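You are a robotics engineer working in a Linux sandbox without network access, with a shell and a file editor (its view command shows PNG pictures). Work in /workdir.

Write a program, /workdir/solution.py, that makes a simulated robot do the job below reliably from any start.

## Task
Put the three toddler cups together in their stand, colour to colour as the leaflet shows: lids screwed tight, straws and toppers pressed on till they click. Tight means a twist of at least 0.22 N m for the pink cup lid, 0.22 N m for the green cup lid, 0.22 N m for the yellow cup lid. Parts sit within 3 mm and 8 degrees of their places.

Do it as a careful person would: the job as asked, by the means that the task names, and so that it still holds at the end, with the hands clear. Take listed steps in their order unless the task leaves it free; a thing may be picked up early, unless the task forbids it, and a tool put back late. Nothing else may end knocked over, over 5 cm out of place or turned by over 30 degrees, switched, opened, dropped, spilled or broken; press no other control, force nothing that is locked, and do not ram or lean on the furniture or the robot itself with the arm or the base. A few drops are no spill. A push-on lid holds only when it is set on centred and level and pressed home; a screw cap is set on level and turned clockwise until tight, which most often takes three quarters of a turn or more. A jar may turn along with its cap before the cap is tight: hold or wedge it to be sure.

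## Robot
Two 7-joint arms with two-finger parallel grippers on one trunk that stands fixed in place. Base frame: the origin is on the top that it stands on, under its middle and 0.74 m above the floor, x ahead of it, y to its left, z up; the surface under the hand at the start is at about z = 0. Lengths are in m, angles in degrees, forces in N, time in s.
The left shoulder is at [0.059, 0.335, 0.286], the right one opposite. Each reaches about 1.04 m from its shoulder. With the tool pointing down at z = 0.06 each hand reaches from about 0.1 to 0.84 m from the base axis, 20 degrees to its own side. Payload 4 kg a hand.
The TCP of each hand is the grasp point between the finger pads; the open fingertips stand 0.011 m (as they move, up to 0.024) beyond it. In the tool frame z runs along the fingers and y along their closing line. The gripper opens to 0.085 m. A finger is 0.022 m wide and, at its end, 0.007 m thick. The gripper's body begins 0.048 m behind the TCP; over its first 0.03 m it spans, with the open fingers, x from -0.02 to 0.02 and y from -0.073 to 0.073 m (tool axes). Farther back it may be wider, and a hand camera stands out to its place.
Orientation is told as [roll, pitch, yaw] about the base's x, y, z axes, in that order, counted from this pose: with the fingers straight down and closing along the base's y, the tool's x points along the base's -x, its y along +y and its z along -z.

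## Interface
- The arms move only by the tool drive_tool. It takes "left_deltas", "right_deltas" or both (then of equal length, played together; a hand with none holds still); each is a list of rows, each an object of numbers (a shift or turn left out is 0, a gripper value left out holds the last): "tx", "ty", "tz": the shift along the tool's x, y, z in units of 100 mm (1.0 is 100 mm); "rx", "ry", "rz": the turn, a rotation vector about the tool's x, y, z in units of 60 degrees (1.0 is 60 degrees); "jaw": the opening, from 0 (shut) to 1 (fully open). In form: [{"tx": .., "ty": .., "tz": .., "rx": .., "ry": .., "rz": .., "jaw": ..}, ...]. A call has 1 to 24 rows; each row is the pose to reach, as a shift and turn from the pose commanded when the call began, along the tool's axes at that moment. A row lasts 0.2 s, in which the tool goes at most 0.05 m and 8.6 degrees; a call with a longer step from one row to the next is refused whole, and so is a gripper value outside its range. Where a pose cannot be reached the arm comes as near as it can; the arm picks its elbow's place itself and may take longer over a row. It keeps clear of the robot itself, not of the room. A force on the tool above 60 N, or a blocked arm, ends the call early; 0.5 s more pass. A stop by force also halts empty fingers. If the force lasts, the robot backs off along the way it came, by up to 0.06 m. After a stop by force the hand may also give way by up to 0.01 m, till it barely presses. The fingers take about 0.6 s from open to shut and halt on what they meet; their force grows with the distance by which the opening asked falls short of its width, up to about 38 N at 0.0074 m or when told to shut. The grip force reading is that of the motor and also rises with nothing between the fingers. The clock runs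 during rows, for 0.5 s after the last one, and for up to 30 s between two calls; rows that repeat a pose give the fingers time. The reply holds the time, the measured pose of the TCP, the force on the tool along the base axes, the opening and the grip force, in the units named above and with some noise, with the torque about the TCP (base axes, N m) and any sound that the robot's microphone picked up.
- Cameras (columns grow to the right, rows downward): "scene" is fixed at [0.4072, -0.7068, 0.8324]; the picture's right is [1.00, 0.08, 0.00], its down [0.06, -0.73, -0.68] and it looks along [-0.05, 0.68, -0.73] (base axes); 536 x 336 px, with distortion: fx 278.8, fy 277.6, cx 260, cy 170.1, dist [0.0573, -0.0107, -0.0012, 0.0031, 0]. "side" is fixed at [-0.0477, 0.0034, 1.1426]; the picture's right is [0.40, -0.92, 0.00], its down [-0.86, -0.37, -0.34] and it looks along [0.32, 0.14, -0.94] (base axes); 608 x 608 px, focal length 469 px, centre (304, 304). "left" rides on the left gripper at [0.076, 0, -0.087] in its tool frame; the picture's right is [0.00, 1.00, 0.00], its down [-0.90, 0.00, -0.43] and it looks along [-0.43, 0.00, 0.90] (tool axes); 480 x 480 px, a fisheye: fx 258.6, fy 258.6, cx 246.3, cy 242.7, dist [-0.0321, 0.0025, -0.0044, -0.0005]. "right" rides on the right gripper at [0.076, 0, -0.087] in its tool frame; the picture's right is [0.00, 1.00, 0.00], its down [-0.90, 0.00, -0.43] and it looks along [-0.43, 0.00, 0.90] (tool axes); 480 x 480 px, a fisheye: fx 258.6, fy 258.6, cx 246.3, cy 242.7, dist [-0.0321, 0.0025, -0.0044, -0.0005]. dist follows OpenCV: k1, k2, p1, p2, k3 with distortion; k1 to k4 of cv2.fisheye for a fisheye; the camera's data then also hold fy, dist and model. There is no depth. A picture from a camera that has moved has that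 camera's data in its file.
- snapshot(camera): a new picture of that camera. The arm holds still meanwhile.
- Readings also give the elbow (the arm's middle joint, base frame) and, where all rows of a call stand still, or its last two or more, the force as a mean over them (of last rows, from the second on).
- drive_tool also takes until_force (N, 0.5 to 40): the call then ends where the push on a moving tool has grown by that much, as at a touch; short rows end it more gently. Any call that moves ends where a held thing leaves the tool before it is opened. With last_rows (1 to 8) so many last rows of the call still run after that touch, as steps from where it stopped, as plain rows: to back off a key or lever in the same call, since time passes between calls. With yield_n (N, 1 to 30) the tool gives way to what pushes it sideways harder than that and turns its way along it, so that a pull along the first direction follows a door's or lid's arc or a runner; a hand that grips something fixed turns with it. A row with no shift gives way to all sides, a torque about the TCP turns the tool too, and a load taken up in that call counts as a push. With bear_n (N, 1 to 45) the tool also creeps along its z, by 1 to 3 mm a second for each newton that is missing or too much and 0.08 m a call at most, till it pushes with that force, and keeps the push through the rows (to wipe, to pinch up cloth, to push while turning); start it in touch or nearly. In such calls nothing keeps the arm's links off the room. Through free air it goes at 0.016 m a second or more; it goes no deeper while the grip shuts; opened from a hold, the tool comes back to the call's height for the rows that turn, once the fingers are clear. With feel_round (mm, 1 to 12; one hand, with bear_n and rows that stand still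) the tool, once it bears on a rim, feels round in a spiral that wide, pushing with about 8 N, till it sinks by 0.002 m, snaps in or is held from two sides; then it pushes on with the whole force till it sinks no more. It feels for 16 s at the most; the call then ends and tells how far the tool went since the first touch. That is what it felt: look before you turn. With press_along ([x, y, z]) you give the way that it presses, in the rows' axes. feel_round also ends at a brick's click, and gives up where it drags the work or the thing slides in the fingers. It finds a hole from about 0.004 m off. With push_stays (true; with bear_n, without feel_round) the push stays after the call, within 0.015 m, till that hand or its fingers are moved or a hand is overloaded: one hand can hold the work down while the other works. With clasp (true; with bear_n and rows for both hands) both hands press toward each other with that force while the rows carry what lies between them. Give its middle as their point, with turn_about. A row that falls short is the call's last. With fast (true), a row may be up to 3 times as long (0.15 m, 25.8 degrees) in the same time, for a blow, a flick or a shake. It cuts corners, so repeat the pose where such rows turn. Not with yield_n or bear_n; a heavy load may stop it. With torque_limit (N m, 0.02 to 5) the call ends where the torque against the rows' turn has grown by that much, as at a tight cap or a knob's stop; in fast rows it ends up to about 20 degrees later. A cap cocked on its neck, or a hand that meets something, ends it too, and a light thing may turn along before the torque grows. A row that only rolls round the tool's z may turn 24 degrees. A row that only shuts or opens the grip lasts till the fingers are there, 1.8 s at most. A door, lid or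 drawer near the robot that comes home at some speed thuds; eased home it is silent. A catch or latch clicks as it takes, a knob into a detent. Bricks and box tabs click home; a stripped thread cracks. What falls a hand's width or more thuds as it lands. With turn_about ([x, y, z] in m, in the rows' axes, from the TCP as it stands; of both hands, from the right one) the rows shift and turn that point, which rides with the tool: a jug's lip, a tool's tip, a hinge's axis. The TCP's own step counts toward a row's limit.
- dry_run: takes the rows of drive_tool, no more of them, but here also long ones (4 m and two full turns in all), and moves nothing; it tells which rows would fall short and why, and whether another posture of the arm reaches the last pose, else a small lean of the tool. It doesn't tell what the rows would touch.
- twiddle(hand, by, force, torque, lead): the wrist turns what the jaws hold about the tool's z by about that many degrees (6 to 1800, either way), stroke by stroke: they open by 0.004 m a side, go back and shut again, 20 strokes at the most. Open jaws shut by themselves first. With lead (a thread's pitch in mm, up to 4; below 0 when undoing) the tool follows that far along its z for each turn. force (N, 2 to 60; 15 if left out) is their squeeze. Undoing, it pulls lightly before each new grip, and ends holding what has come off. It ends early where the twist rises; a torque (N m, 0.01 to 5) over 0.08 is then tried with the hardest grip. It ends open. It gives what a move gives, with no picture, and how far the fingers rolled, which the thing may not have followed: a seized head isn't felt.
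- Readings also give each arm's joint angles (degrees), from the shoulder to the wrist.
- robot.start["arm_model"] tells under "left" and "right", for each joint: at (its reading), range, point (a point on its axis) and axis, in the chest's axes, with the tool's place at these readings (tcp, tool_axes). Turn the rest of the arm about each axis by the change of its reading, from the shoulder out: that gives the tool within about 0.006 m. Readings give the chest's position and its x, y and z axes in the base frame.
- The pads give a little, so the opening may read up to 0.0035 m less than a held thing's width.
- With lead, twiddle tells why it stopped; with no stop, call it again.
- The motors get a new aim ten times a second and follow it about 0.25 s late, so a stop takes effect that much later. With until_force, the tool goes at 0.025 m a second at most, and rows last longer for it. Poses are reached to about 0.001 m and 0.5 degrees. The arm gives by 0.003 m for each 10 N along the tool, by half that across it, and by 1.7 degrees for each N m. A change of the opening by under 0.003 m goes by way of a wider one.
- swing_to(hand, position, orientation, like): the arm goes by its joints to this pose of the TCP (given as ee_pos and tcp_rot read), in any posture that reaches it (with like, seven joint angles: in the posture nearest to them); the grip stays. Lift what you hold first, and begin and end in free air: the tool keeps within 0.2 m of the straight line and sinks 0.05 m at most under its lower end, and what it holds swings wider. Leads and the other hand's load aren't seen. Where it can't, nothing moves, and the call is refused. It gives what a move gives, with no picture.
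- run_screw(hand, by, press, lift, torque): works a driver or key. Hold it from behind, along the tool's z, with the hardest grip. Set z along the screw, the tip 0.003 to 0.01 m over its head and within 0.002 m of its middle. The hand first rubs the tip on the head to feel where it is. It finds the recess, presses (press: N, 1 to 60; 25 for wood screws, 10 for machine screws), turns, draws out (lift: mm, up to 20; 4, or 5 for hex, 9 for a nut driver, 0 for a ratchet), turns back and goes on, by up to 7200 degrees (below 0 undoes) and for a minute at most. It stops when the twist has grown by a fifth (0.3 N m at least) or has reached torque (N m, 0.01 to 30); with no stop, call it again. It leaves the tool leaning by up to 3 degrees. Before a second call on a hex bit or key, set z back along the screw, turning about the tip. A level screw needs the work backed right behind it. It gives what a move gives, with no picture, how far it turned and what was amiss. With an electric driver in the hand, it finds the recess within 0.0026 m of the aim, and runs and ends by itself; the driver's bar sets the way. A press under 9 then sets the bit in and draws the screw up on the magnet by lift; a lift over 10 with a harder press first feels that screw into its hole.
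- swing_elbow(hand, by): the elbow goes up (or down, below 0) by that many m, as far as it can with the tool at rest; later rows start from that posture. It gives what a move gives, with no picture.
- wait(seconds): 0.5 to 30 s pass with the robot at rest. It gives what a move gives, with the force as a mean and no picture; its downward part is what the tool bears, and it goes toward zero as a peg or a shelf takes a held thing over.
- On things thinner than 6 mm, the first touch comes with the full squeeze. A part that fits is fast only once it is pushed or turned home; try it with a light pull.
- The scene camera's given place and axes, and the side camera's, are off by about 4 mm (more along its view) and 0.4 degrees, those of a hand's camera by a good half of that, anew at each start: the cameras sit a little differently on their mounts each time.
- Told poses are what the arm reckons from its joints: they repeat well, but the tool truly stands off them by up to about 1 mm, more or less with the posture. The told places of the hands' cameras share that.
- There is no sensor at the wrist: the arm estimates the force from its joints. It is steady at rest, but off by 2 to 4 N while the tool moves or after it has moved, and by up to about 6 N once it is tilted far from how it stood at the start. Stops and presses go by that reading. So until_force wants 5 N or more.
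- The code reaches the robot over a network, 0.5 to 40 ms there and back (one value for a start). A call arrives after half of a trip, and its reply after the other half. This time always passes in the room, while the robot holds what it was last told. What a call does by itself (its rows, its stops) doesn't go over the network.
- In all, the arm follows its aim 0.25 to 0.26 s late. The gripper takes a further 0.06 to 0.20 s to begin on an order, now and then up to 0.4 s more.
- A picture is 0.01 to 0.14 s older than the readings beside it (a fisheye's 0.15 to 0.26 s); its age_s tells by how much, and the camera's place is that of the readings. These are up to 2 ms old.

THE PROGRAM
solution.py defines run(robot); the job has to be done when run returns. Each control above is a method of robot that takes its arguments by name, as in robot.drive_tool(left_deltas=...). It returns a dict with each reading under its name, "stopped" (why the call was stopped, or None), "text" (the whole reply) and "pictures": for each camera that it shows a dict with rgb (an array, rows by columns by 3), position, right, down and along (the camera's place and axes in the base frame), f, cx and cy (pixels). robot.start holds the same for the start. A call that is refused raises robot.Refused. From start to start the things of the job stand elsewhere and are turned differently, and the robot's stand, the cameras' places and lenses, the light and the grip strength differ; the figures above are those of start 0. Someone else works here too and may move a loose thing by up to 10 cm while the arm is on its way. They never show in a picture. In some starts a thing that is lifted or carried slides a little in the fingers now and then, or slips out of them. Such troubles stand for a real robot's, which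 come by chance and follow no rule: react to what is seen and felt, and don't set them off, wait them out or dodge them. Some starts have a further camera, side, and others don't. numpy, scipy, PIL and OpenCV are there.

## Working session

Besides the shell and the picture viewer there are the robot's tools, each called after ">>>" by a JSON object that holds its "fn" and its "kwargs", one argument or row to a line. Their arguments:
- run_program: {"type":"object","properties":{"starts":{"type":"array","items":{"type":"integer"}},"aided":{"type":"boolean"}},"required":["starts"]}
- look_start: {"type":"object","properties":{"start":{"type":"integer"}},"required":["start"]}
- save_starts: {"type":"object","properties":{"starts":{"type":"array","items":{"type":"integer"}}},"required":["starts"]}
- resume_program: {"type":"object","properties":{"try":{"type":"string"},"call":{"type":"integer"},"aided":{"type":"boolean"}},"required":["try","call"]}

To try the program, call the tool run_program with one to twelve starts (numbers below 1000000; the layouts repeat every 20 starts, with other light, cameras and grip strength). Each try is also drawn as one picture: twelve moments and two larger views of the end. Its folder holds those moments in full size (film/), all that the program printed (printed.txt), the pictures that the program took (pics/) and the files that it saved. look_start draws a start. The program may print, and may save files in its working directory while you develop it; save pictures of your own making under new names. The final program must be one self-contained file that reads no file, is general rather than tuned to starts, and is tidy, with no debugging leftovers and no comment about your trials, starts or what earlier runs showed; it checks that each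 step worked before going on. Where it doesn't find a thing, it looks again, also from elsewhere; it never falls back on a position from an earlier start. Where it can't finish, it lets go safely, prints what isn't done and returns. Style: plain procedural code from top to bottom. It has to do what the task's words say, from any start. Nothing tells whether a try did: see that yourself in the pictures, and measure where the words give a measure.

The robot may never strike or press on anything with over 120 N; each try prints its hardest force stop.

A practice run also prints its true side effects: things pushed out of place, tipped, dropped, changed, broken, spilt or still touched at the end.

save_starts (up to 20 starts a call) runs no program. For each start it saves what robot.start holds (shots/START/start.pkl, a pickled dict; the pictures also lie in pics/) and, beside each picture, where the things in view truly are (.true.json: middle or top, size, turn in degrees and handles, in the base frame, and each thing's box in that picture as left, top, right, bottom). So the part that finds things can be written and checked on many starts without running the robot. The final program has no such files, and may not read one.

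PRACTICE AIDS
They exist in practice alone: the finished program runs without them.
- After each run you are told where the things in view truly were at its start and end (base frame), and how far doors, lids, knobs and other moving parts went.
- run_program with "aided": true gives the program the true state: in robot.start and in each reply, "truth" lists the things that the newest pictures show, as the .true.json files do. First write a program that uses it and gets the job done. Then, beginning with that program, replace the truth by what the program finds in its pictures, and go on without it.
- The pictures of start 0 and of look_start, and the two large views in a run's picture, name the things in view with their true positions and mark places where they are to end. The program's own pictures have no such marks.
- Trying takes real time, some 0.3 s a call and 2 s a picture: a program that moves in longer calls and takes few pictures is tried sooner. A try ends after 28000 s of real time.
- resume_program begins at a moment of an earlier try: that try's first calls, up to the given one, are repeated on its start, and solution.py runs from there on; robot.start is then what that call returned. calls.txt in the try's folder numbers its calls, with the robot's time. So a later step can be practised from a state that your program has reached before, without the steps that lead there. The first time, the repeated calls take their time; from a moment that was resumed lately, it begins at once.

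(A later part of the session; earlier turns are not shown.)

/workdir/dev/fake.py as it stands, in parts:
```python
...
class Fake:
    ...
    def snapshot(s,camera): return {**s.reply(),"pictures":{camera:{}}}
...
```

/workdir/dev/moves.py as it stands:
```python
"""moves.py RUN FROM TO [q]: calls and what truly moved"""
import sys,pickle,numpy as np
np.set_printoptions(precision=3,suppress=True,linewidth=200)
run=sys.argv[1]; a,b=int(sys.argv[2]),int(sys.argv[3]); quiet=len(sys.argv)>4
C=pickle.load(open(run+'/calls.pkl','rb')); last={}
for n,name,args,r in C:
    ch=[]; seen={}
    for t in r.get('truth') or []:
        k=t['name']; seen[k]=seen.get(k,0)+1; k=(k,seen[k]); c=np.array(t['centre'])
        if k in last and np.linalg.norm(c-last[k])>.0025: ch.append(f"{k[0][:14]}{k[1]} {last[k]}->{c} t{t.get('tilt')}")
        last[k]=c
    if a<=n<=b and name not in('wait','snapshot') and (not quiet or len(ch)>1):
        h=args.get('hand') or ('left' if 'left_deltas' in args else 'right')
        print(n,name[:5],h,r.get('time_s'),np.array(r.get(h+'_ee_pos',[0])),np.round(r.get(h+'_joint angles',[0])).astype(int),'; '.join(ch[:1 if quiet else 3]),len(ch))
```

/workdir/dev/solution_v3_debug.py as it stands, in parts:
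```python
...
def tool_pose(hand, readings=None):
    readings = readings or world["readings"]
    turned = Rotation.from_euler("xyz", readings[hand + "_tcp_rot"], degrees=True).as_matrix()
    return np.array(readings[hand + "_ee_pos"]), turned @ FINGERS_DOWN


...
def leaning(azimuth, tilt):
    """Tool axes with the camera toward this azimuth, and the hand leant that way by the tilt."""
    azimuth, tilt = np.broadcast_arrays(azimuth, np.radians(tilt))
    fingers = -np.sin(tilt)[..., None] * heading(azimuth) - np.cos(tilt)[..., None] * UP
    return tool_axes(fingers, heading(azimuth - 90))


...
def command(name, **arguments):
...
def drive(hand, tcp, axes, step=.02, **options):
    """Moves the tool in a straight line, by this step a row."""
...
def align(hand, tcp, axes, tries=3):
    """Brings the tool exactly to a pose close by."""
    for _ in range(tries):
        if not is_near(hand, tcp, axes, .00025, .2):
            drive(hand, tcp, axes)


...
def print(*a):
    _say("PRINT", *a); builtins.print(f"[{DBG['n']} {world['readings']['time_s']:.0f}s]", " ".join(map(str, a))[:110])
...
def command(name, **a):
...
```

>>> {"fn": "resume_program", "kwargs": {
  "try": "010_start28",
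  "call": 302,
  "aided": true
}}

```text
start 28: the program ran to its end; ended at 351 s after 40 calls; force stops 0; side effects: sc green topper is still touched; picture: runs/021_start28/film.png
truly, at the start (base frame, m): bamboo cup stand middle [0.311, 0.153, 0.013], turned -87.0 degrees; pink cup boot middle [0.188, 0.263, 0.017], turned 55.0 degrees; pink toddler cup middle [0.373, 0.44, 0.052], turned 41.0 degrees; straw seal middle [0.482, -0.222, 0.019], turned 155.0 degrees; green cup boot middle [0.271, 0.429, 0.021], turned 103.0 degrees; green toddler cup middle [0.402, 0.574, 0.052], turned -160.0 degrees; straw seal middle [0.413, -0.215, 0.053], turned -90.0 degrees; yellow cup boot middle [0.3, 0.57, 0.021], turned -19.0 degrees; yellow toddler cup middle [0.538, 0.606, 0.048], turned 73.0 degrees; straw seal middle [0.173, -0.209, 0.019], turned 155.0 degrees; pink cup lid middle [0.075, -0.227, 0.019], turned -129.0 degrees; pink drinking straw middle [0.083, -0.054, 0.026], turned -104.0 degrees; rabbit topper middle [0.178, 0.465, 0.032], turned 47.0 degrees; green cup lid middle [0.358, -0.138, 0.023], turned -19.0 degrees; green drinking straw middle [0.314, -0.375, 0.026], turned 128.0 degrees; frog topper middle [0.521, 0.483, 0.022], turned -59.0 degrees
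truly, at the end (base frame, m): bamboo cup stand middle [0.311, 0.153, 0.013], turned -87.0 degrees; pink cup boot middle [0.188, 0.263, 0.017], turned 55.0 degrees; pink toddler cup middle [0.373, 0.44, 0.052], turned 42.0 degrees; straw seal middle [0.481, -0.222, 0.019], turned 155.0 degrees; green cup boot middle [0.271, 0.429, 0.021], turned 103.0 degrees; green toddler cup middle [0.317, 0.153, 0.066], turned 63.0 degrees; yellow cup boot middle [0.317, 0.154, 0.031], turned 6.0 degrees; yellow toddler cup middle [0.538, 0.606, 0.048], turned 73.0 degrees; straw seal middle [0.173, -0.21, 0.019], turned 155.0 degrees; pink cup lid middle [0.075, -0.227, 0.019], turned -129.0 degrees; pink drinking straw middle [0.083, -0.054, 0.026], turned -104.0 degrees; rabbit topper middle [0.178, 0.465, 0.032], turned 48.0 degrees; green cup lid middle [0.317, 0.153, 0.12], turned -20.0 degrees; green drinking straw middle [0.317, 0.153, 0.155], turned 129.0 degrees; frog topper middle [0.317, 0.153, 0.188], turned -58.0 degrees; yellow cup lid middle [0.264, -0.22, 0.023], turned 24.0 degrees
pull0 [-0.5, -0.1, 6.3] [0.1, 1.6, -1.9] [-0.15, -0.03]  
  TRUE [('toddle', [316, 153, 72], 0), ('cup li', [316, 154, 126], 0), ('drinki', [316, 154, 161], 0), ('opper', [317, 154, 194], 0)]
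pull0 [-0.3, -0.3, 0.2] [0.6, 1.8, 2.3] [-0.18, 0.08]  
side [0.4, -0.3, 0.0] [0.0, 1.5, 3.2] [-0.08, 0.07]  
side [0.6, -0.3, -0.1] [-0.3, 1.7, 3.4] [-0.13, 0.0]  
side [1.2, -0.4, 0.1] [-1.0, 1.9, 3.9] [-0.21, 0.06]  
side [1.6, -0.5, 0.1] [-0.9, 1.9, 3.8] [-0.2, 0.1]  
side [2.3, -0.4, 0.2] [-0.2, 2.1, 3.9] [-0.22, 0.15] ['pop'] 
back [0.3, -0.2, -0.1] [1.5, 1.9, 3.0] [-0.29, 0.06]  
press [0.1, -0.3, -0.2] [1.5, 1.9, 5.2] [-0.19, 0.05]  
press [0.7, -0.5, -0.3] [0.7, 2.0, 7.6] [-0.15, 0.14]  
press [0.7, -0.7, -0.3] [0.7, 2.0, 10.0] [-0.08, 0.14]  
press [0.8, -0.4, -0.3] [0.5, 1.4, 12.1] [-0.06, 0.12]  
press [1.0, -1.2, -0.5] [0.1, 2.4, 14.6] [-0.05, 0.15]  
ease [0.4, -0.3, -0.1] [1.8, 0.9, 3.2] [-0.07, 0.1]  
pull1 [-0.3, -0.1, 7.3] [1.9, 1.6, 0.1] [-0.22, 0.34]  
  TRUE [('toddle', [317, 153, 66], 0), ('cup li', [317, 153, 120], 0), ('drinki', [317, 154, 162], 0), ('opper', [317, 154, 195], 0)]
pull1 [0.2, -0.2, 0.6] [1.2, 1.1, 3.6] [-0.16, 0.05]  
out [0.2, -0.3, 29.0] [0.4, 0.8, 0.3] [0.0, -0.09]  
  TRUE [('toddle', [317, 153, 66], 0), ('cup li', [317, 153, 120], 0), ('drinki', [317, 154, 184], 0), ('opper', [317, 154, 217], 0)]
in [0.0, -0.2, 8.4] [-0.4, 1.0, 0.0] [-0.06, -0.18]  
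in [0.3, -0.4, 1.6] [0.0, 0.9, 0.2] [0.02, 0.01]  
in [0.3, -0.4, 1.2] [0.0, 1.1, 2.1] [-0.15, -0.1]  
in [0.4, -0.5, 1.0] [0.1, 1.1, 3.4] [-0.09, -0.09]  
in [0.4, -0.4, -0.1] [0.5, 1.4, 3.9] [-0.04, -0.04]  
in [0.5, -0.5, -0.2] [0.1, 1.5, 6.4] [-0.11, -0.05]  
in [0.2, -0.7, -0.2] [0.4, 2.0, 9.0] [-0.17, -0.03]  
in [0.6, -0.3, -0.2] [-0.6, 1.3, 11.5] [-0.08, 0.03]  
in [0.4, -0.6, -0.2] [-0.1, 1.7, 11.4] [-0.12, -0.03]  
in [0.6, -0.6, -0.3] [-0.7, 1.6, 15.7] [-0.01, 0.07]  
ease [-0.1, -0.6, 0.0] [0.4, 1.1, 3.8] [-0.11, -0.16]  
pull2 [-0.2, -0.4, 6.3] [0.7, 0.6, -0.1] [0.09, 0.12]  
  TRUE [('toddle', [317, 153, 66], 0), ('cup li', [317, 153, 120], 0), ('drinki', [316, 154, 161], 0), ('opper', [317, 154, 195], 0)]
pull2 [0.3, -0.8, -0.1] [0.4, 1.2, 2.8] [0.04, 0.04]
```

```bash
cd /workdir; head -16 runs/021_start28/printed.txt
```

```text
pull0 [-0.5, -0.1, 6.3] [0.1, 1.6, -1.9] [-0.15, -0.03]  
  TRUE [('toddle', [316, 153, 72], 0), ('cup li', [316, 154, 126], 0), ('drinki', [316, 154, 161], 0), ('opper', [317, 154, 194], 0)]
pull0 [-0.3, -0.3, 0.2] [0.6, 1.8, 2.3] [-0.18, 0.08]  
side [0.4, -0.3, 0.0] [0.0, 1.5, 3.2] [-0.08, 0.07]  
side [0.6, -0.3, -0.1] [-0.3, 1.7, 3.4] [-0.13, 0.0]  
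side [1.2, -0.4, 0.1] [-1.0, 1.9, 3.9] [-0.21, 0.06]  
side [1.6, -0.5, 0.1] [-0.9, 1.9, 3.8] [-0.2, 0.1]  
side [2.3, -0.4, 0.2] [-0.2, 2.1, 3.9] [-0.22, 0.15] ['pop'] 
back [0.3, -0.2, -0.1] [1.5, 1.9, 3.0] [-0.29, 0.06]  
press [0.1, -0.3, -0.2] [1.5, 1.9, 5.2] [-0.19, 0.05]  
press [0.7, -0.5, -0.3] [0.7, 2.0, 7.6] [-0.15, 0.14]  
press [0.7, -0.7, -0.3] [0.7, 2.0, 10.0] [-0.08, 0.14]  
press [0.8, -0.4, -0.3] [0.5, 1.4, 12.1] [-0.06, 0.12]  
press [1.0, -1.2, -0.5] [0.1, 2.4, 14.6] [-0.05, 0.15]  
ease [0.4, -0.3, -0.1] [1.8, 0.9, 3.2] [-0.07, 0.1]  
pull1 [-0.3, -0.1, 7.3] [1.9, 1.6, 0.1] [-0.22, 0.34]  
```

```bash
cd /workdir && cat > dev/explib.py <<'E'

import re
h='left'; O=np.array([.317,.155,.197])
def start(robot):
    world.update(robot=robot,readings=robot.start,current=None,parts=[])
def show(r,tag,quiet=False):
    hd=re.findall('heard: ([^\n]*)',r['text'])
    if not quiet or hd: print(tag,np.round(1000*(np.array(r[h+'_ee_pos'])-O),1).tolist(),r[h+'_ft_force'],r[h+'_width'],r[h+'_grip_force'],hd or '',(r['stopped'] or '')[:20])
    return ' '.join(hd)
def mv(d=(0,0,0),rot=(0,0,0),tag='',quiet=False,step=.01,**k):
    t,a=tool_pose(h); return show(drive(h,t+np.array(d)/1000,Rotation.from_rotvec(rot,degrees=True).as_matrix()@a,step,**k),tag,quiet)
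def jaw(w,tag='jaw',quiet=False): return show(command('drive_tool',left_deltas=[{'jaw':w/85}]),tag,quiet)
def tr():
    r=world['robot'].snapshot(camera=h)
    print('  TRUE',[(t['name'][6:12],[round(1000*c) for c in t['centre']],t['tilt']) for t in r.get('truth',[]) if t['name'][:11] in('green drink','frog topper','green cup l')])
def test(tag):
    mv((0,0,7),tag=tag,quiet=True); tr(); mv((0,0,-7),quiet=True,tag=tag,step=.002)
def pop():
    x=0
    for k in range(8):
        x+=1
        if 'pop' in mv((1,0,0),tag='side',quiet=True): break
    mv((-x,0,0),tag='back',quiet=True)
E
cat > dev/mkexp.sh <<'E'
cat src/*.py dev/explib.py $1 > solution.py
E
cat > dev/e3.py <<'E'
def run(robot):
    start(robot); pop()
    mv((0,0,90),tag='out'); command('wait',seconds=2); mv((0,0,-78),tag='in'); mv((0,0,-14),tag='in',step=.001,until_force=7); test('far')
    jaw(50); command('wait',seconds=1); tr(); jaw(0); mv((0,0,-3),tag='in',step=.001,until_force=7); test('regrip')
    jaw(50); mv((0,0,60),quiet=True); t,a=tool_pose(h); A=leaning(90,55); P=np.array([.317,.154,.1585])-.008*A[:,2]
    drive(h,P-.07*A[:,2],A); align(h,P-.07*A[:,2],A); drive(h,P,A); align(h,P,A); tr(); jaw(0,'grip straw'); tr()
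    mv((0,0,-4),tag='in',step=.001,until_force=7); test('direct')
    mv((0,0,20),tag='out');  mv((0,0,-23),tag='in',step=.001,until_force=7); test('direct2')
E
sh dev/mkexp.sh dev/e3.py
```

```text
(no output)
```

>>> {"fn": "resume_program", "kwargs": {
  "try": "010_start28",
  "call": 302,
  "aided": true
}}

```text
start 28: the program ran to its end; ended at 373 s after 39 calls; force stops 0; side effects: sc green straw is still touched; sc green topper is still touched; picture: runs/022_start28/film.png
truly, at the start (base frame, m): bamboo cup stand middle [0.311, 0.153, 0.013], turned -87.0 degrees; pink cup boot middle [0.188, 0.263, 0.017], turned 55.0 degrees; pink toddler cup middle [0.373, 0.44, 0.052], turned 41.0 degrees; straw seal middle [0.482, -0.222, 0.019], turned 155.0 degrees; green cup boot middle [0.271, 0.429, 0.021], turned 103.0 degrees; green toddler cup middle [0.402, 0.574, 0.052], turned -160.0 degrees; straw seal middle [0.413, -0.215, 0.053], turned -90.0 degrees; yellow cup boot middle [0.3, 0.57, 0.021], turned -19.0 degrees; yellow toddler cup middle [0.538, 0.606, 0.048], turned 73.0 degrees; straw seal middle [0.173, -0.209, 0.019], turned 155.0 degrees; pink cup lid middle [0.075, -0.227, 0.019], turned -129.0 degrees; pink drinking straw middle [0.083, -0.054, 0.026], turned -104.0 degrees; rabbit topper middle [0.178, 0.465, 0.032], turned 47.0 degrees; green cup lid middle [0.358, -0.138, 0.023], turned -19.0 degrees; green drinking straw middle [0.314, -0.375, 0.026], turned 128.0 degrees; frog topper middle [0.521, 0.483, 0.022], turned -59.0 degrees
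truly, at the end (base frame, m): bamboo cup stand middle [0.311, 0.153, 0.013], turned -87.0 degrees; pink cup boot middle [0.188, 0.263, 0.017], turned 55.0 degrees; pink toddler cup middle [0.373, 0.44, 0.052], turned 42.0 degrees; straw seal middle [0.481, -0.222, 0.019], turned 155.0 degrees; green cup boot middle [0.271, 0.429, 0.021], turned 103.0 degrees; green toddler cup middle [0.317, 0.154, 0.066], turned 63.0 degrees; yellow cup boot middle [0.317, 0.154, 0.032], turned 5.0 degrees; yellow toddler cup middle [0.538, 0.606, 0.048], turned 73.0 degrees; straw seal middle [0.173, -0.21, 0.019], turned 155.0 degrees; pink cup lid middle [0.075, -0.227, 0.019], turned -129.0 degrees; pink drinking straw middle [0.083, -0.054, 0.026], turned -104.0 degrees; rabbit topper middle [0.178, 0.465, 0.032], turned 48.0 degrees; green cup lid middle [0.317, 0.154, 0.12], turned -20.0 degrees; green drinking straw middle [0.317, 0.154, 0.155], turned 129.0 degrees; frog topper middle [0.317, 0.153, 0.188], turned -58.0 degrees; yellow cup lid middle [0.264, -0.22, 0.023], turned 24.0 degrees
side [0.8, -0.2, 0.0] [-0.5, 1.6, 2.2] 0.0268 24.5 ['pop'] 
out [0.0, 0.1, 89.0] [0.1, 0.6, 0.5] 0.0268 23.8  
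in [-0.1, -0.3, 10.1] [0.4, 0.6, 0.6] 0.0268 23.3  
in [0.0, -0.4, -0.1] [1.2, 0.0, 1.8] 0.0268 24.1  stopped in row 15 (l
  TRUE [('cup li', [317, 153, 120], 0), ('drinki', [317, 154, 161], 0), ('opper', [317, 154, 195], 0)]
jaw [-0.7, -0.6, -0.2] [0.7, 0.9, 0.8] 0.0508 0.1  
  TRUE [('cup li', [317, 153, 120], 0), ('drinki', [317, 153, 156], 0), ('opper', [317, 153, 189], 0)]
jaw [-0.6, -0.7, 0.0] [0.5, 1.0, 1.2] 0.0268 23.4  
in [-0.2, -0.1, -1.4] [-0.2, 1.3, 6.4] 0.0268 23.8  
  TRUE [('cup li', [317, 154, 120], 0), ('drinki', [317, 154, 160], 0), ('opper', [317, 154, 193], 0)]
jaw [-0.1, -0.1, -1.5] [0.1, 1.8, 0.9] 0.0504 0.1  
  TRUE [('cup li', [317, 153, 120], 0), ('drinki', [317, 154, 155], 0), ('opper', [317, 154, 188], 0)]
grip straw [0.1, 5.2, -33.9] [-0.1, 0.9, -1.0] 0.0228 24.1  
  TRUE [('cup li', [317, 153, 120], 0), ('drinki', [317, 153, 155], 0), ('opper', [317, 153, 188], 0)]
in [-0.1, 5.1, -33.7] [0.3, 0.8, 0.0] 0.0228 23.3 ['snap'] stopped in row 5 (le
  TRUE [('cup li', [317, 154, 126], 0), ('drinki', [317, 154, 161], 0), ('opper', [317, 154, 195], 0)]
out [-0.7, 5.4, -13.6] [0.9, 1.5, -3.4] 0.0228 24.3  
in [-0.1, 5.2, -34.0] [1.5, 0.8, -1.3] 0.0228 23.5  stopped in row 23 (l
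  TRUE [('cup li', [317, 154, 127], 0), ('drinki', [317, 154, 162], 0), ('opper', [317, 154, 195], 0)]
```

```bash
cd /workdir; head -12 runs/022_start28/printed.txt
```

```text
side [0.8, -0.2, 0.0] [-0.5, 1.6, 2.2] 0.0268 24.5 ['pop'] 
out [0.0, 0.1, 89.0] [0.1, 0.6, 0.5] 0.0268 23.8  
in [-0.1, -0.3, 10.1] [0.4, 0.6, 0.6] 0.0268 23.3  
in [0.0, -0.4, -0.1] [1.2, 0.0, 1.8] 0.0268 24.1  stopped in row 15 (l
  TRUE [('cup li', [317, 153, 120], 0), ('drinki', [317, 154, 161], 0), ('opper', [317, 154, 195], 0)]
jaw [-0.7, -0.6, -0.2] [0.7, 0.9, 0.8] 0.0508 0.1  
  TRUE [('cup li', [317, 153, 120], 0), ('drinki', [317, 153, 156], 0), ('opper', [317, 153, 189], 0)]
jaw [-0.6, -0.7, 0.0] [0.5, 1.0, 1.2] 0.0268 23.4  
in [-0.2, -0.1, -1.4] [-0.2, 1.3, 6.4] 0.0268 23.8  
  TRUE [('cup li', [317, 154, 120], 0), ('drinki', [317, 154, 160], 0), ('opper', [317, 154, 193], 0)]
jaw [-0.1, -0.1, -1.5] [0.1, 1.8, 0.9] 0.0504 0.1  
  TRUE [('cup li', [317, 153, 120], 0), ('drinki', [317, 154, 155], 0), ('opper', [317, 154, 188], 0)]
```

```bash
cd /workdir
python3 - <<'E'
import pickle,re,glob,numpy as np
from scipy.spatial.transform import Rotation as R
np.set_printoptions(precision=1,suppress=True,linewidth=200)
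rows=[]
for run in sorted(glob.glob('runs/019_*')+glob.glob('runs/018_*')):
    try: C=pickle.load(open(run+'/calls.pkl','rb')); L=open(run+'/log.txt').read().splitlines()
    except Exception: continue
    fits=[(int(l[1:].split()[0]),' '.join(l.split()[4:6])) for l in L if '=== FIT' in l]
    for i,(n,name,a,r) in enumerate(C):
        if 'heard: snap' in r['text']:
            who=[w for k,w in fits if k<n][-1]
            if 'topper' not in who: continue
            h='left' if 'left_deltas' in a else 'right'; b=C[i-1][3]; nx=C[i+1][3]
            pop='pop' in r['text'] or 'pop' in nx['text']
            d=1000*(np.array(r[h+'_ee_pos'])-b[h+'_ee_pos'])
            A=R.from_euler('xyz',r[h+'_tcp_rot'],degrees=True); B=R.from_euler('xyz',b[h+'_tcp_rot'],degrees=True)
            dt=(A*B.inv()).as_rotvec(degrees=True)
            def T(x):
                o={t['name'].split()[-1] if 'topper' in t['name'] else 'straw':t for t in x.get('truth') or [] if t['centre'][2]>.14 and np.hypot(*(np.array(t['centre'])-r[h+'_ee_pos'])[:2])<.03}
                return o
            t0,t1=T(b),T(r); s=''
            if len(t0)==2 and len(t1)==2: s=f"off0 {1000*(np.array(t0['topper']['centre'])-t0['straw']['centre'])[:2]} tilt0 {t0['topper']['tilt']} strawmove {1000*(np.array(t1['straw']['centre'])-t0['straw']['centre'])[:2]}"
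            rows.append((pop,f"{run[5:]:13s} {who[0]} {h[0]} d {d[:2]} drot {dt[:2]} dF {np.array(r[h+'_ft_force'])-b[h+'_ft_force']} grip {r[h+'_grip_force']:.0f} {s}"))
for p,s in sorted(rows,key=lambda x:not x[0]): print('POP' if p else '   ',s)
E
```

```text
POP 018_start10   p l d [0.9 0.4] drot [0. 0.] dF [-1.4 -0.5  2.1] grip 25 off0 [ 0. -1.] tilt0 0 strawmove [ 0. -1.]
POP 018_start11   g l d [0.3 0.1] drot [ 0.  -0.4] dF [-0.4 -0.6  0. ] grip 38 off0 [-1.  1.] tilt0 0 strawmove [-1.  1.]
POP 018_start14   p l d [ 0.4 -0.3] drot [-0.2  0.1] dF [-1.4 -0.4 -0.3] grip 31 off0 [1. 0.] tilt0 1 strawmove [0. 0.]
POP 018_start14   g l d [-0.1 -0.7] drot [0. 0.] dF [0.7 0.1 1.4] grip 31 off0 [-1.  0.] tilt0 0 strawmove [0. 0.]
POP 018_start17   y l d [0.1 0.1] drot [0.1 0.1] dF [ 0.8 -0.6 -0.1] grip 25 
POP 019_start201  y l d [-0.2 -0.6] drot [0.  0.1] dF [ 1.1 -0.9  2.6] grip 29 
POP 019_start208  p l d [0.8 0.4] drot [-0.  -0.1] dF [-0.5 -0.1  0.6] grip 32 off0 [0. 0.] tilt0 1 strawmove [0. 1.]
POP 019_start208  g l d [ 0.1 -0.8] drot [0.3 0.3] dF [1.8 0.9 1.7] grip 33 off0 [1. 1.] tilt0 1 strawmove [1. 0.]
POP 019_start208  y r d [0.3 0. ] drot [-0.1 -0.1] dF [-1.  -0.1  2. ] grip 34 
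POP 019_start213  g l d [-0.4 -0.6] drot [0.  0.1] dF [-0.3 -0.2  2.5] grip 29 off0 [0. 0.] tilt0 0 strawmove [ 0. -1.]
POP 019_start216  g l d [-1.  -0.5] drot [-0.4  0.2] dF [ 0.6 -0.6  2.5] grip 36 off0 [2. 0.] tilt0 2 strawmove [1. 0.]
POP 019_start219  y r d [0.1 0.4] drot [-0.   0.1] dF [-1.6 -1.5  0.8] grip 40 
    018_start10   g l d [1. 1.] drot [ 0.1 -0.1] dF [-0.8  0.2  1.1] grip 25 off0 [-1. -1.] tilt0 0 strawmove [0. 0.]
    018_start10   y r d [0.1 0.3] drot [0. 0.] dF [-0.3 -1.7  1.3] grip 25 
    018_start11   p l d [0.5 0.2] drot [-0.  0.] dF [-0.2  0.6  0.2] grip 38 off0 [-1. -1.] tilt0 0 strawmove [ 0. -1.]
    018_start11   y l d [ 0.5 -0.2] drot [-0.1 -0.2] dF [-0.9  0.   2.2] grip 38 
    018_start12   p r d [-0.2  0. ] drot [0.1 0.2] dF [-0.2  2.4  0.7] grip 28 off0 [ 1. -1.] tilt0 0 strawmove [ 0. -1.]
    018_start12   g r d [0.1 0.3] drot [ 0.2 -0.1] dF [ 0.4 -0.8  2.1] grip 27 off0 [0. 0.] tilt0 1 strawmove [0. 0.]
    018_start12   y l d [-0.2  0. ] drot [-0.1  0.1] dF [-1.   0.5  2.2] grip 28 
    018_start14   y l d [ 0.1 -1. ] drot [0.1 0.1] dF [1.2 1.4 0.4] grip 31 
    018_start17   p l d [ 0.5 -0.3] drot [0. 0.] dF [0.2 0.3 2.2] grip 26 off0 [-1.  0.] tilt0 0 strawmove [ 0. -1.]
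    018_start17   g r d [-0.4 -0.3] drot [-0.2  0.1] dF [-0.6  0.6  0.6] grip 26 off0 [1. 0.] tilt0 0 strawmove [0. 0.]
    018_start3    p r d [-0.5  0.2] drot [-0.   0.1] dF [-1.  -0.2  1.6] grip 40 off0 [1. 0.] tilt0 0 strawmove [0. 0.]
    018_start3    g r d [0.3 0.9] drot [ 0.1 -0. ] dF [-0.7 -0.8  1.8] grip 40 off0 [1. 0.] tilt0 1 strawmove [1. 0.]
    018_start3    y r d [ 0.1 -0.1] drot [-0.1  0. ] dF [0.3 2.  3.3] grip 39 
    018_start5    p r d [0.3 0.9] drot [-0.1 -0. ] dF [ 1.3 -1.5  1.9] grip 25 off0 [ 0. -1.] tilt0 0 strawmove [ 0. -1.]
    018_start5    g r d [-0.1  0.5] drot [ 0.3 -0.2] dF [ 1.2 -2.   0.5] grip 25 off0 [ 0. -1.] tilt0 1 strawmove [0. 0.]
    018_start5    y r d [0.8 0.3] drot [-0.1 -0. ] dF [-0.1 -0.2  2.6] grip 24 
    019_start201  p l d [0.5 0.3] drot [0. 0.] dF [-0.8  0.3  0.7] grip 29 off0 [0. 0.] tilt0 0 strawmove [0. 0.]
    019_start201  g r d [0.3 1.1] drot [0.4 0.1] dF [-1.1 -1.   2.1] grip 28 off0 [ 1. -1.] tilt0 0 strawmove [1. 0.]
    019_start203  p r d [-0.3  0.3] drot [-0.1  0. ] dF [-2.5 -1.8 -0.2] grip 38 off0 [1. 0.] tilt0 0 strawmove [0. 1.]
    019_start203  g r d [0.1 0.1] drot [-0.   0.1] dF [-0.2  1.1  1.2] grip 37 off0 [1. 0.] tilt0 0 strawmove [1. 0.]
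    019_start203  y r d [0.5 0.2] drot [-0.1  0. ] dF [-0.5  0.6 -0.2] grip 38 
    019_start206  p l d [0.2 0.1] drot [0. 0.] dF [-0.1 -0.7  1.4] grip 35 off0 [0. 0.] tilt0 0 strawmove [0. 0.]
    019_start206  g l d [ 0.2 -0.2] drot [-0.1  0.1] dF [-0.9  1.2  0.4] grip 35 off0 [0. 0.] tilt0 1 strawmove [0. 0.]
    019_start206  y r d [-0.4  1. ] drot [0. 0.] dF [0.  1.1 3.1] grip 35 
    019_start209  p l d [ 0.1 -0.2] drot [-0.  0.] dF [-0.9  0.5  2.1] grip 43 off0 [0. 1.] tilt0 0 strawmove [0. 1.]
    019_start209  g l d [ 0.  -0.6] drot [-0.1  0.1] dF [-0.5  0.5  1.6] grip 44 off0 [0. 0.] tilt0 0 strawmove [0. 0.]
    019_start209  y l d [ 0.3 -0.5] drot [0. 0.] dF [-0.9  0.1  0.6] grip 44 
    019_start213  p l d [-0.3 -0.6] drot [-0.  0.] dF [-1.7  1.5 -0.4] grip 29 off0 [1. 1.] tilt0 0 strawmove [0. 0.]
    019_start213  y r d [0.2 0.2] drot [ 0.  -0.1] dF [-0.7 -0.5  4.3] grip 29 
    019_start215  p r d [-0.3  0.1] drot [ 0.2 -0.2] dF [ 0.3 -2.1 -0.5] grip 23 off0 [-1.  0.] tilt0 0 strawmove [-1.  0.]
    019_start215  g l d [ 0.  -0.1] drot [0.1 0. ] dF [0.9 0.  0.9] grip 23 off0 [1. 0.] tilt0 0 strawmove [0. 0.]
    019_start215  y l d [-0.3  0.6] drot [0.4 0. ] dF [-1.   1.3  1.7] grip 22 
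    019_start216  p l d [-0.3  0.2] drot [0.1 0.2] dF [-1.2 -1.1  2.4] grip 36 off0 [1. 0.] tilt0 1 strawmove [0. 0.]
    019_start216  y l d [0.4 0.1] drot [ 0.1 -0.1] dF [-0.6  0.8  2.4] grip 36 
    019_start218  p l d [-0.8  0.9] drot [-0.   0.2] dF [-0.5 -0.6  2.2] grip 28 off0 [ 0. -1.] tilt0 1 strawmove [0. 0.]
    019_start218  g l d [ 0.3 -0.5] drot [-0.1  0. ] dF [ 0.5 -0.7  3.1] grip 28 off0 [ 0. -1.] tilt0 1 strawmove [ 0. -1.]
    019_start218  y l d [-0.2  0. ] drot [-0.1 -0.2] dF [ 0.2 -0.1  2.4] grip 29 
    019_start219  p r d [0.5 0.2] drot [0. 0.] dF [2.2 0.4 2.5] grip 40 off0 [-1.  0.] tilt0 0 strawmove [0. 0.]
```

```bash
cd /workdir && grep -n -A22 "^\[915 " runs/019_start219/log.txt | cut -c1-230 | head -40; python3 dev/moves.py runs/019_start219 910 926 | cut -c1-200; python3 - <<'E'
import pickle
C=pickle.load(open('/workdir/runs/019_start219/calls.pkl','rb'))
for n,name,a,r in C:
    if n in(915,917,1105): print(n,name,repr(r['text'][-330:]),[k for k in r if 'left' not in k and 'right' not in k])
E
```

```text
320:[915 1494s]   cmd swing_to right {} stopped: None ['heard: thud'] pos [0.2188, -0.0328, 0.1907] F [1.2, 0.9, 0.2] 
321-[917 1495s] PRINT pink straw: it has slipped out of the fingers
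322-[917 1495s] === FIT yellow straw try 1 (array([ 0.1672, -0.1379,  0.0258]), array([0., 0., 1.]))
323-[917 1495s] --- SURVEY
324-[918 1496s]   cmd swing_to right {} stopped: stopped (right hand): the held thing left the tool; the commanded pose is now the measured one [] pos [0.219, -0.0329, 0.1908] F [0.6, 1.4, 0.0] 
325-[918 1496s] PRINT yellow straw: stopped (right hand): the held thing left the tool; the commanded pose is now the measured one
326-[918 1496s] === FIT yellow straw try 2 (array([ 0.1672, -0.1379,  0.0258]), array([0., 0., 1.]))
327-[918 1496s] --- SURVEY
328-[958 1546s] stand True [  0.2795  -0.0811 273.7787]
329-[958 1546s] stock cpu 17 [  0.2795  -0.0811 273.7787] gcup:MISSING gseal:0.52t80 glid:0.91t0 pstraw:0.78t0 gstraw:0.82t0 ystraw:0.74t0 ptopper:0.75t0 gtopper:0.85t0 ytopper:0.82t0
330-[958 1546s] plan left cost 20 lean 0 w 0.008 open 0.026/0.026 cpu 0.1
331-[960 1566s] route left 0.02 False 2 cpu 0.1
332-[964 1575s] measure 1 score 0.93 [ 0.1667 -0.1369  0.0258] no truth
333-[964 1575s] plan left cost -6 lean 0 w 0.008 open 0.026/0.026 cpu 0.1
334-[967 1577s] measure 2 score 0.83 [ 0.1667 -0.1369  0.0258] no truth
335-[967 1577s] plan left cost -7 lean 0 w 0.008 open 0.026/0.026 cpu 0.1
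336-[972 1584s] gripped left 0.0081 40.1 F [-1.8, 0.6, 1.1]
337-[973 1587s] route left 0.02 False 2 cpu 0.1
338-[977 1590s] in hand w 0.0081  [0. 0. 0.] 0.0 no truth
339-[977 1590s] stand True [  0.2792  -0.0806 273.7973]
340-[977 1590s] stack yellow lid True score 0.84 [ 0.2834 -0.1803  0.101 ] off ring [-2.4  0.1] no truth
341-[977 1590s] seat True [ 0.2834 -0.1803  0.129 ] no truth
342-[977 1590s] route left 0.02 False 2 cpu 0.1
910 drive right 1484.5 [ 0.384 -0.317  0.049] [  1  30  -1 129   1  21 -18]  0
911 drive right 1485.2 [ 0.386 -0.317  0.048] [  2  30   0 128   1  22 -18]  0
912 drive right 1486.3 [ 0.386 -0.317  0.047] [  2  30   0 128   1  22 -18]  0
913 drive right 1488.9 [ 0.386 -0.317  0.098] [  2  22  -1 126   1  32 -18] pink drinking 1 [ 0.386 -0.317  0.03 ]->[ 0.386 -0.317  0.08 ] t0 1
914 swing right 1490.4 [ 0.387 -0.319  0.168] [  2  14  -1 120   1  46 -17] pink drinking 1 [ 0.386 -0.317  0.08 ]->[ 0.387 -0.319  0.151] t0 1
915 swing right 1493.7 [ 0.219 -0.033  0.191] [ 60  13  -2 116   1  51 -18] pink drinking 1 [ 0.387 -0.319  0.151]->[ 0.23  -0.039  0.04 ] t0 1
918 swing right 1495.6 [ 0.219 -0.033  0.191] [ 60  13  -2 116   1  51 -18]  0
919 swing right 1499.9 [ 0.291 -0.42   0.34 ] [-17  -9   4 108   0  80  21]  0
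920 drive left 1500.9 [0.291 0.5   0.34 ] [-37  -3   0 103   0  80  37]  0
921 swing left 1502.3 [0.24  0.492 0.27 ] [-40  -6   2 120   0  67  27]  0
924 swing left 1505.8 [0.38  0.492 0.27 ] [-26   9   1 104   0  67  12]  0
915 swing_to '2]\nright_ft_force: [1.2, 0.9, 0.2]\nright_torque: [-0.3, -0.13, -0.15]\nright_width: 0.0\nright_grip_force: 30.9\nright_joint angles: [60.3, 12.6, -1.7, 116.0, 0.6, 51.4, -17.6]\nright_elbow: [0.1101, -0.253, 0.6961]\nchest position: [-0.0001, -0.0002, 0.2858]\nchest axes: [[1.0, 0.0, 0.0], [0.0, 1.0, 0.0], [0.0, 0.0, 1.0]]\nheard: thud' ['stopped', 'text', 'time_s', 'chest position', 'chest axes', 'heard', 'truth']
917 snapshot 'taken' ['stopped', 'text', 'taken', 'truth']
1105 drive_tool "ow a turn about the tool's z of: [240.0, -100.0]\nchest position: [-0.0001, -0.0002, 0.2858]\nchest axes: [[1.0, 0.0, 0.0], [0.0, 1.0, 0.0], [0.0, 0.0, 1.0]]\nheard: snap\nstopped in row 22 (right hand): the force on the tool changed by as much as was asked; the commanded pose now lies on the row's line, as far along as the tool got" ['stopped', 'text', 'time_s', 'chest position', 'chest axes', 'heard', 'truth']
```

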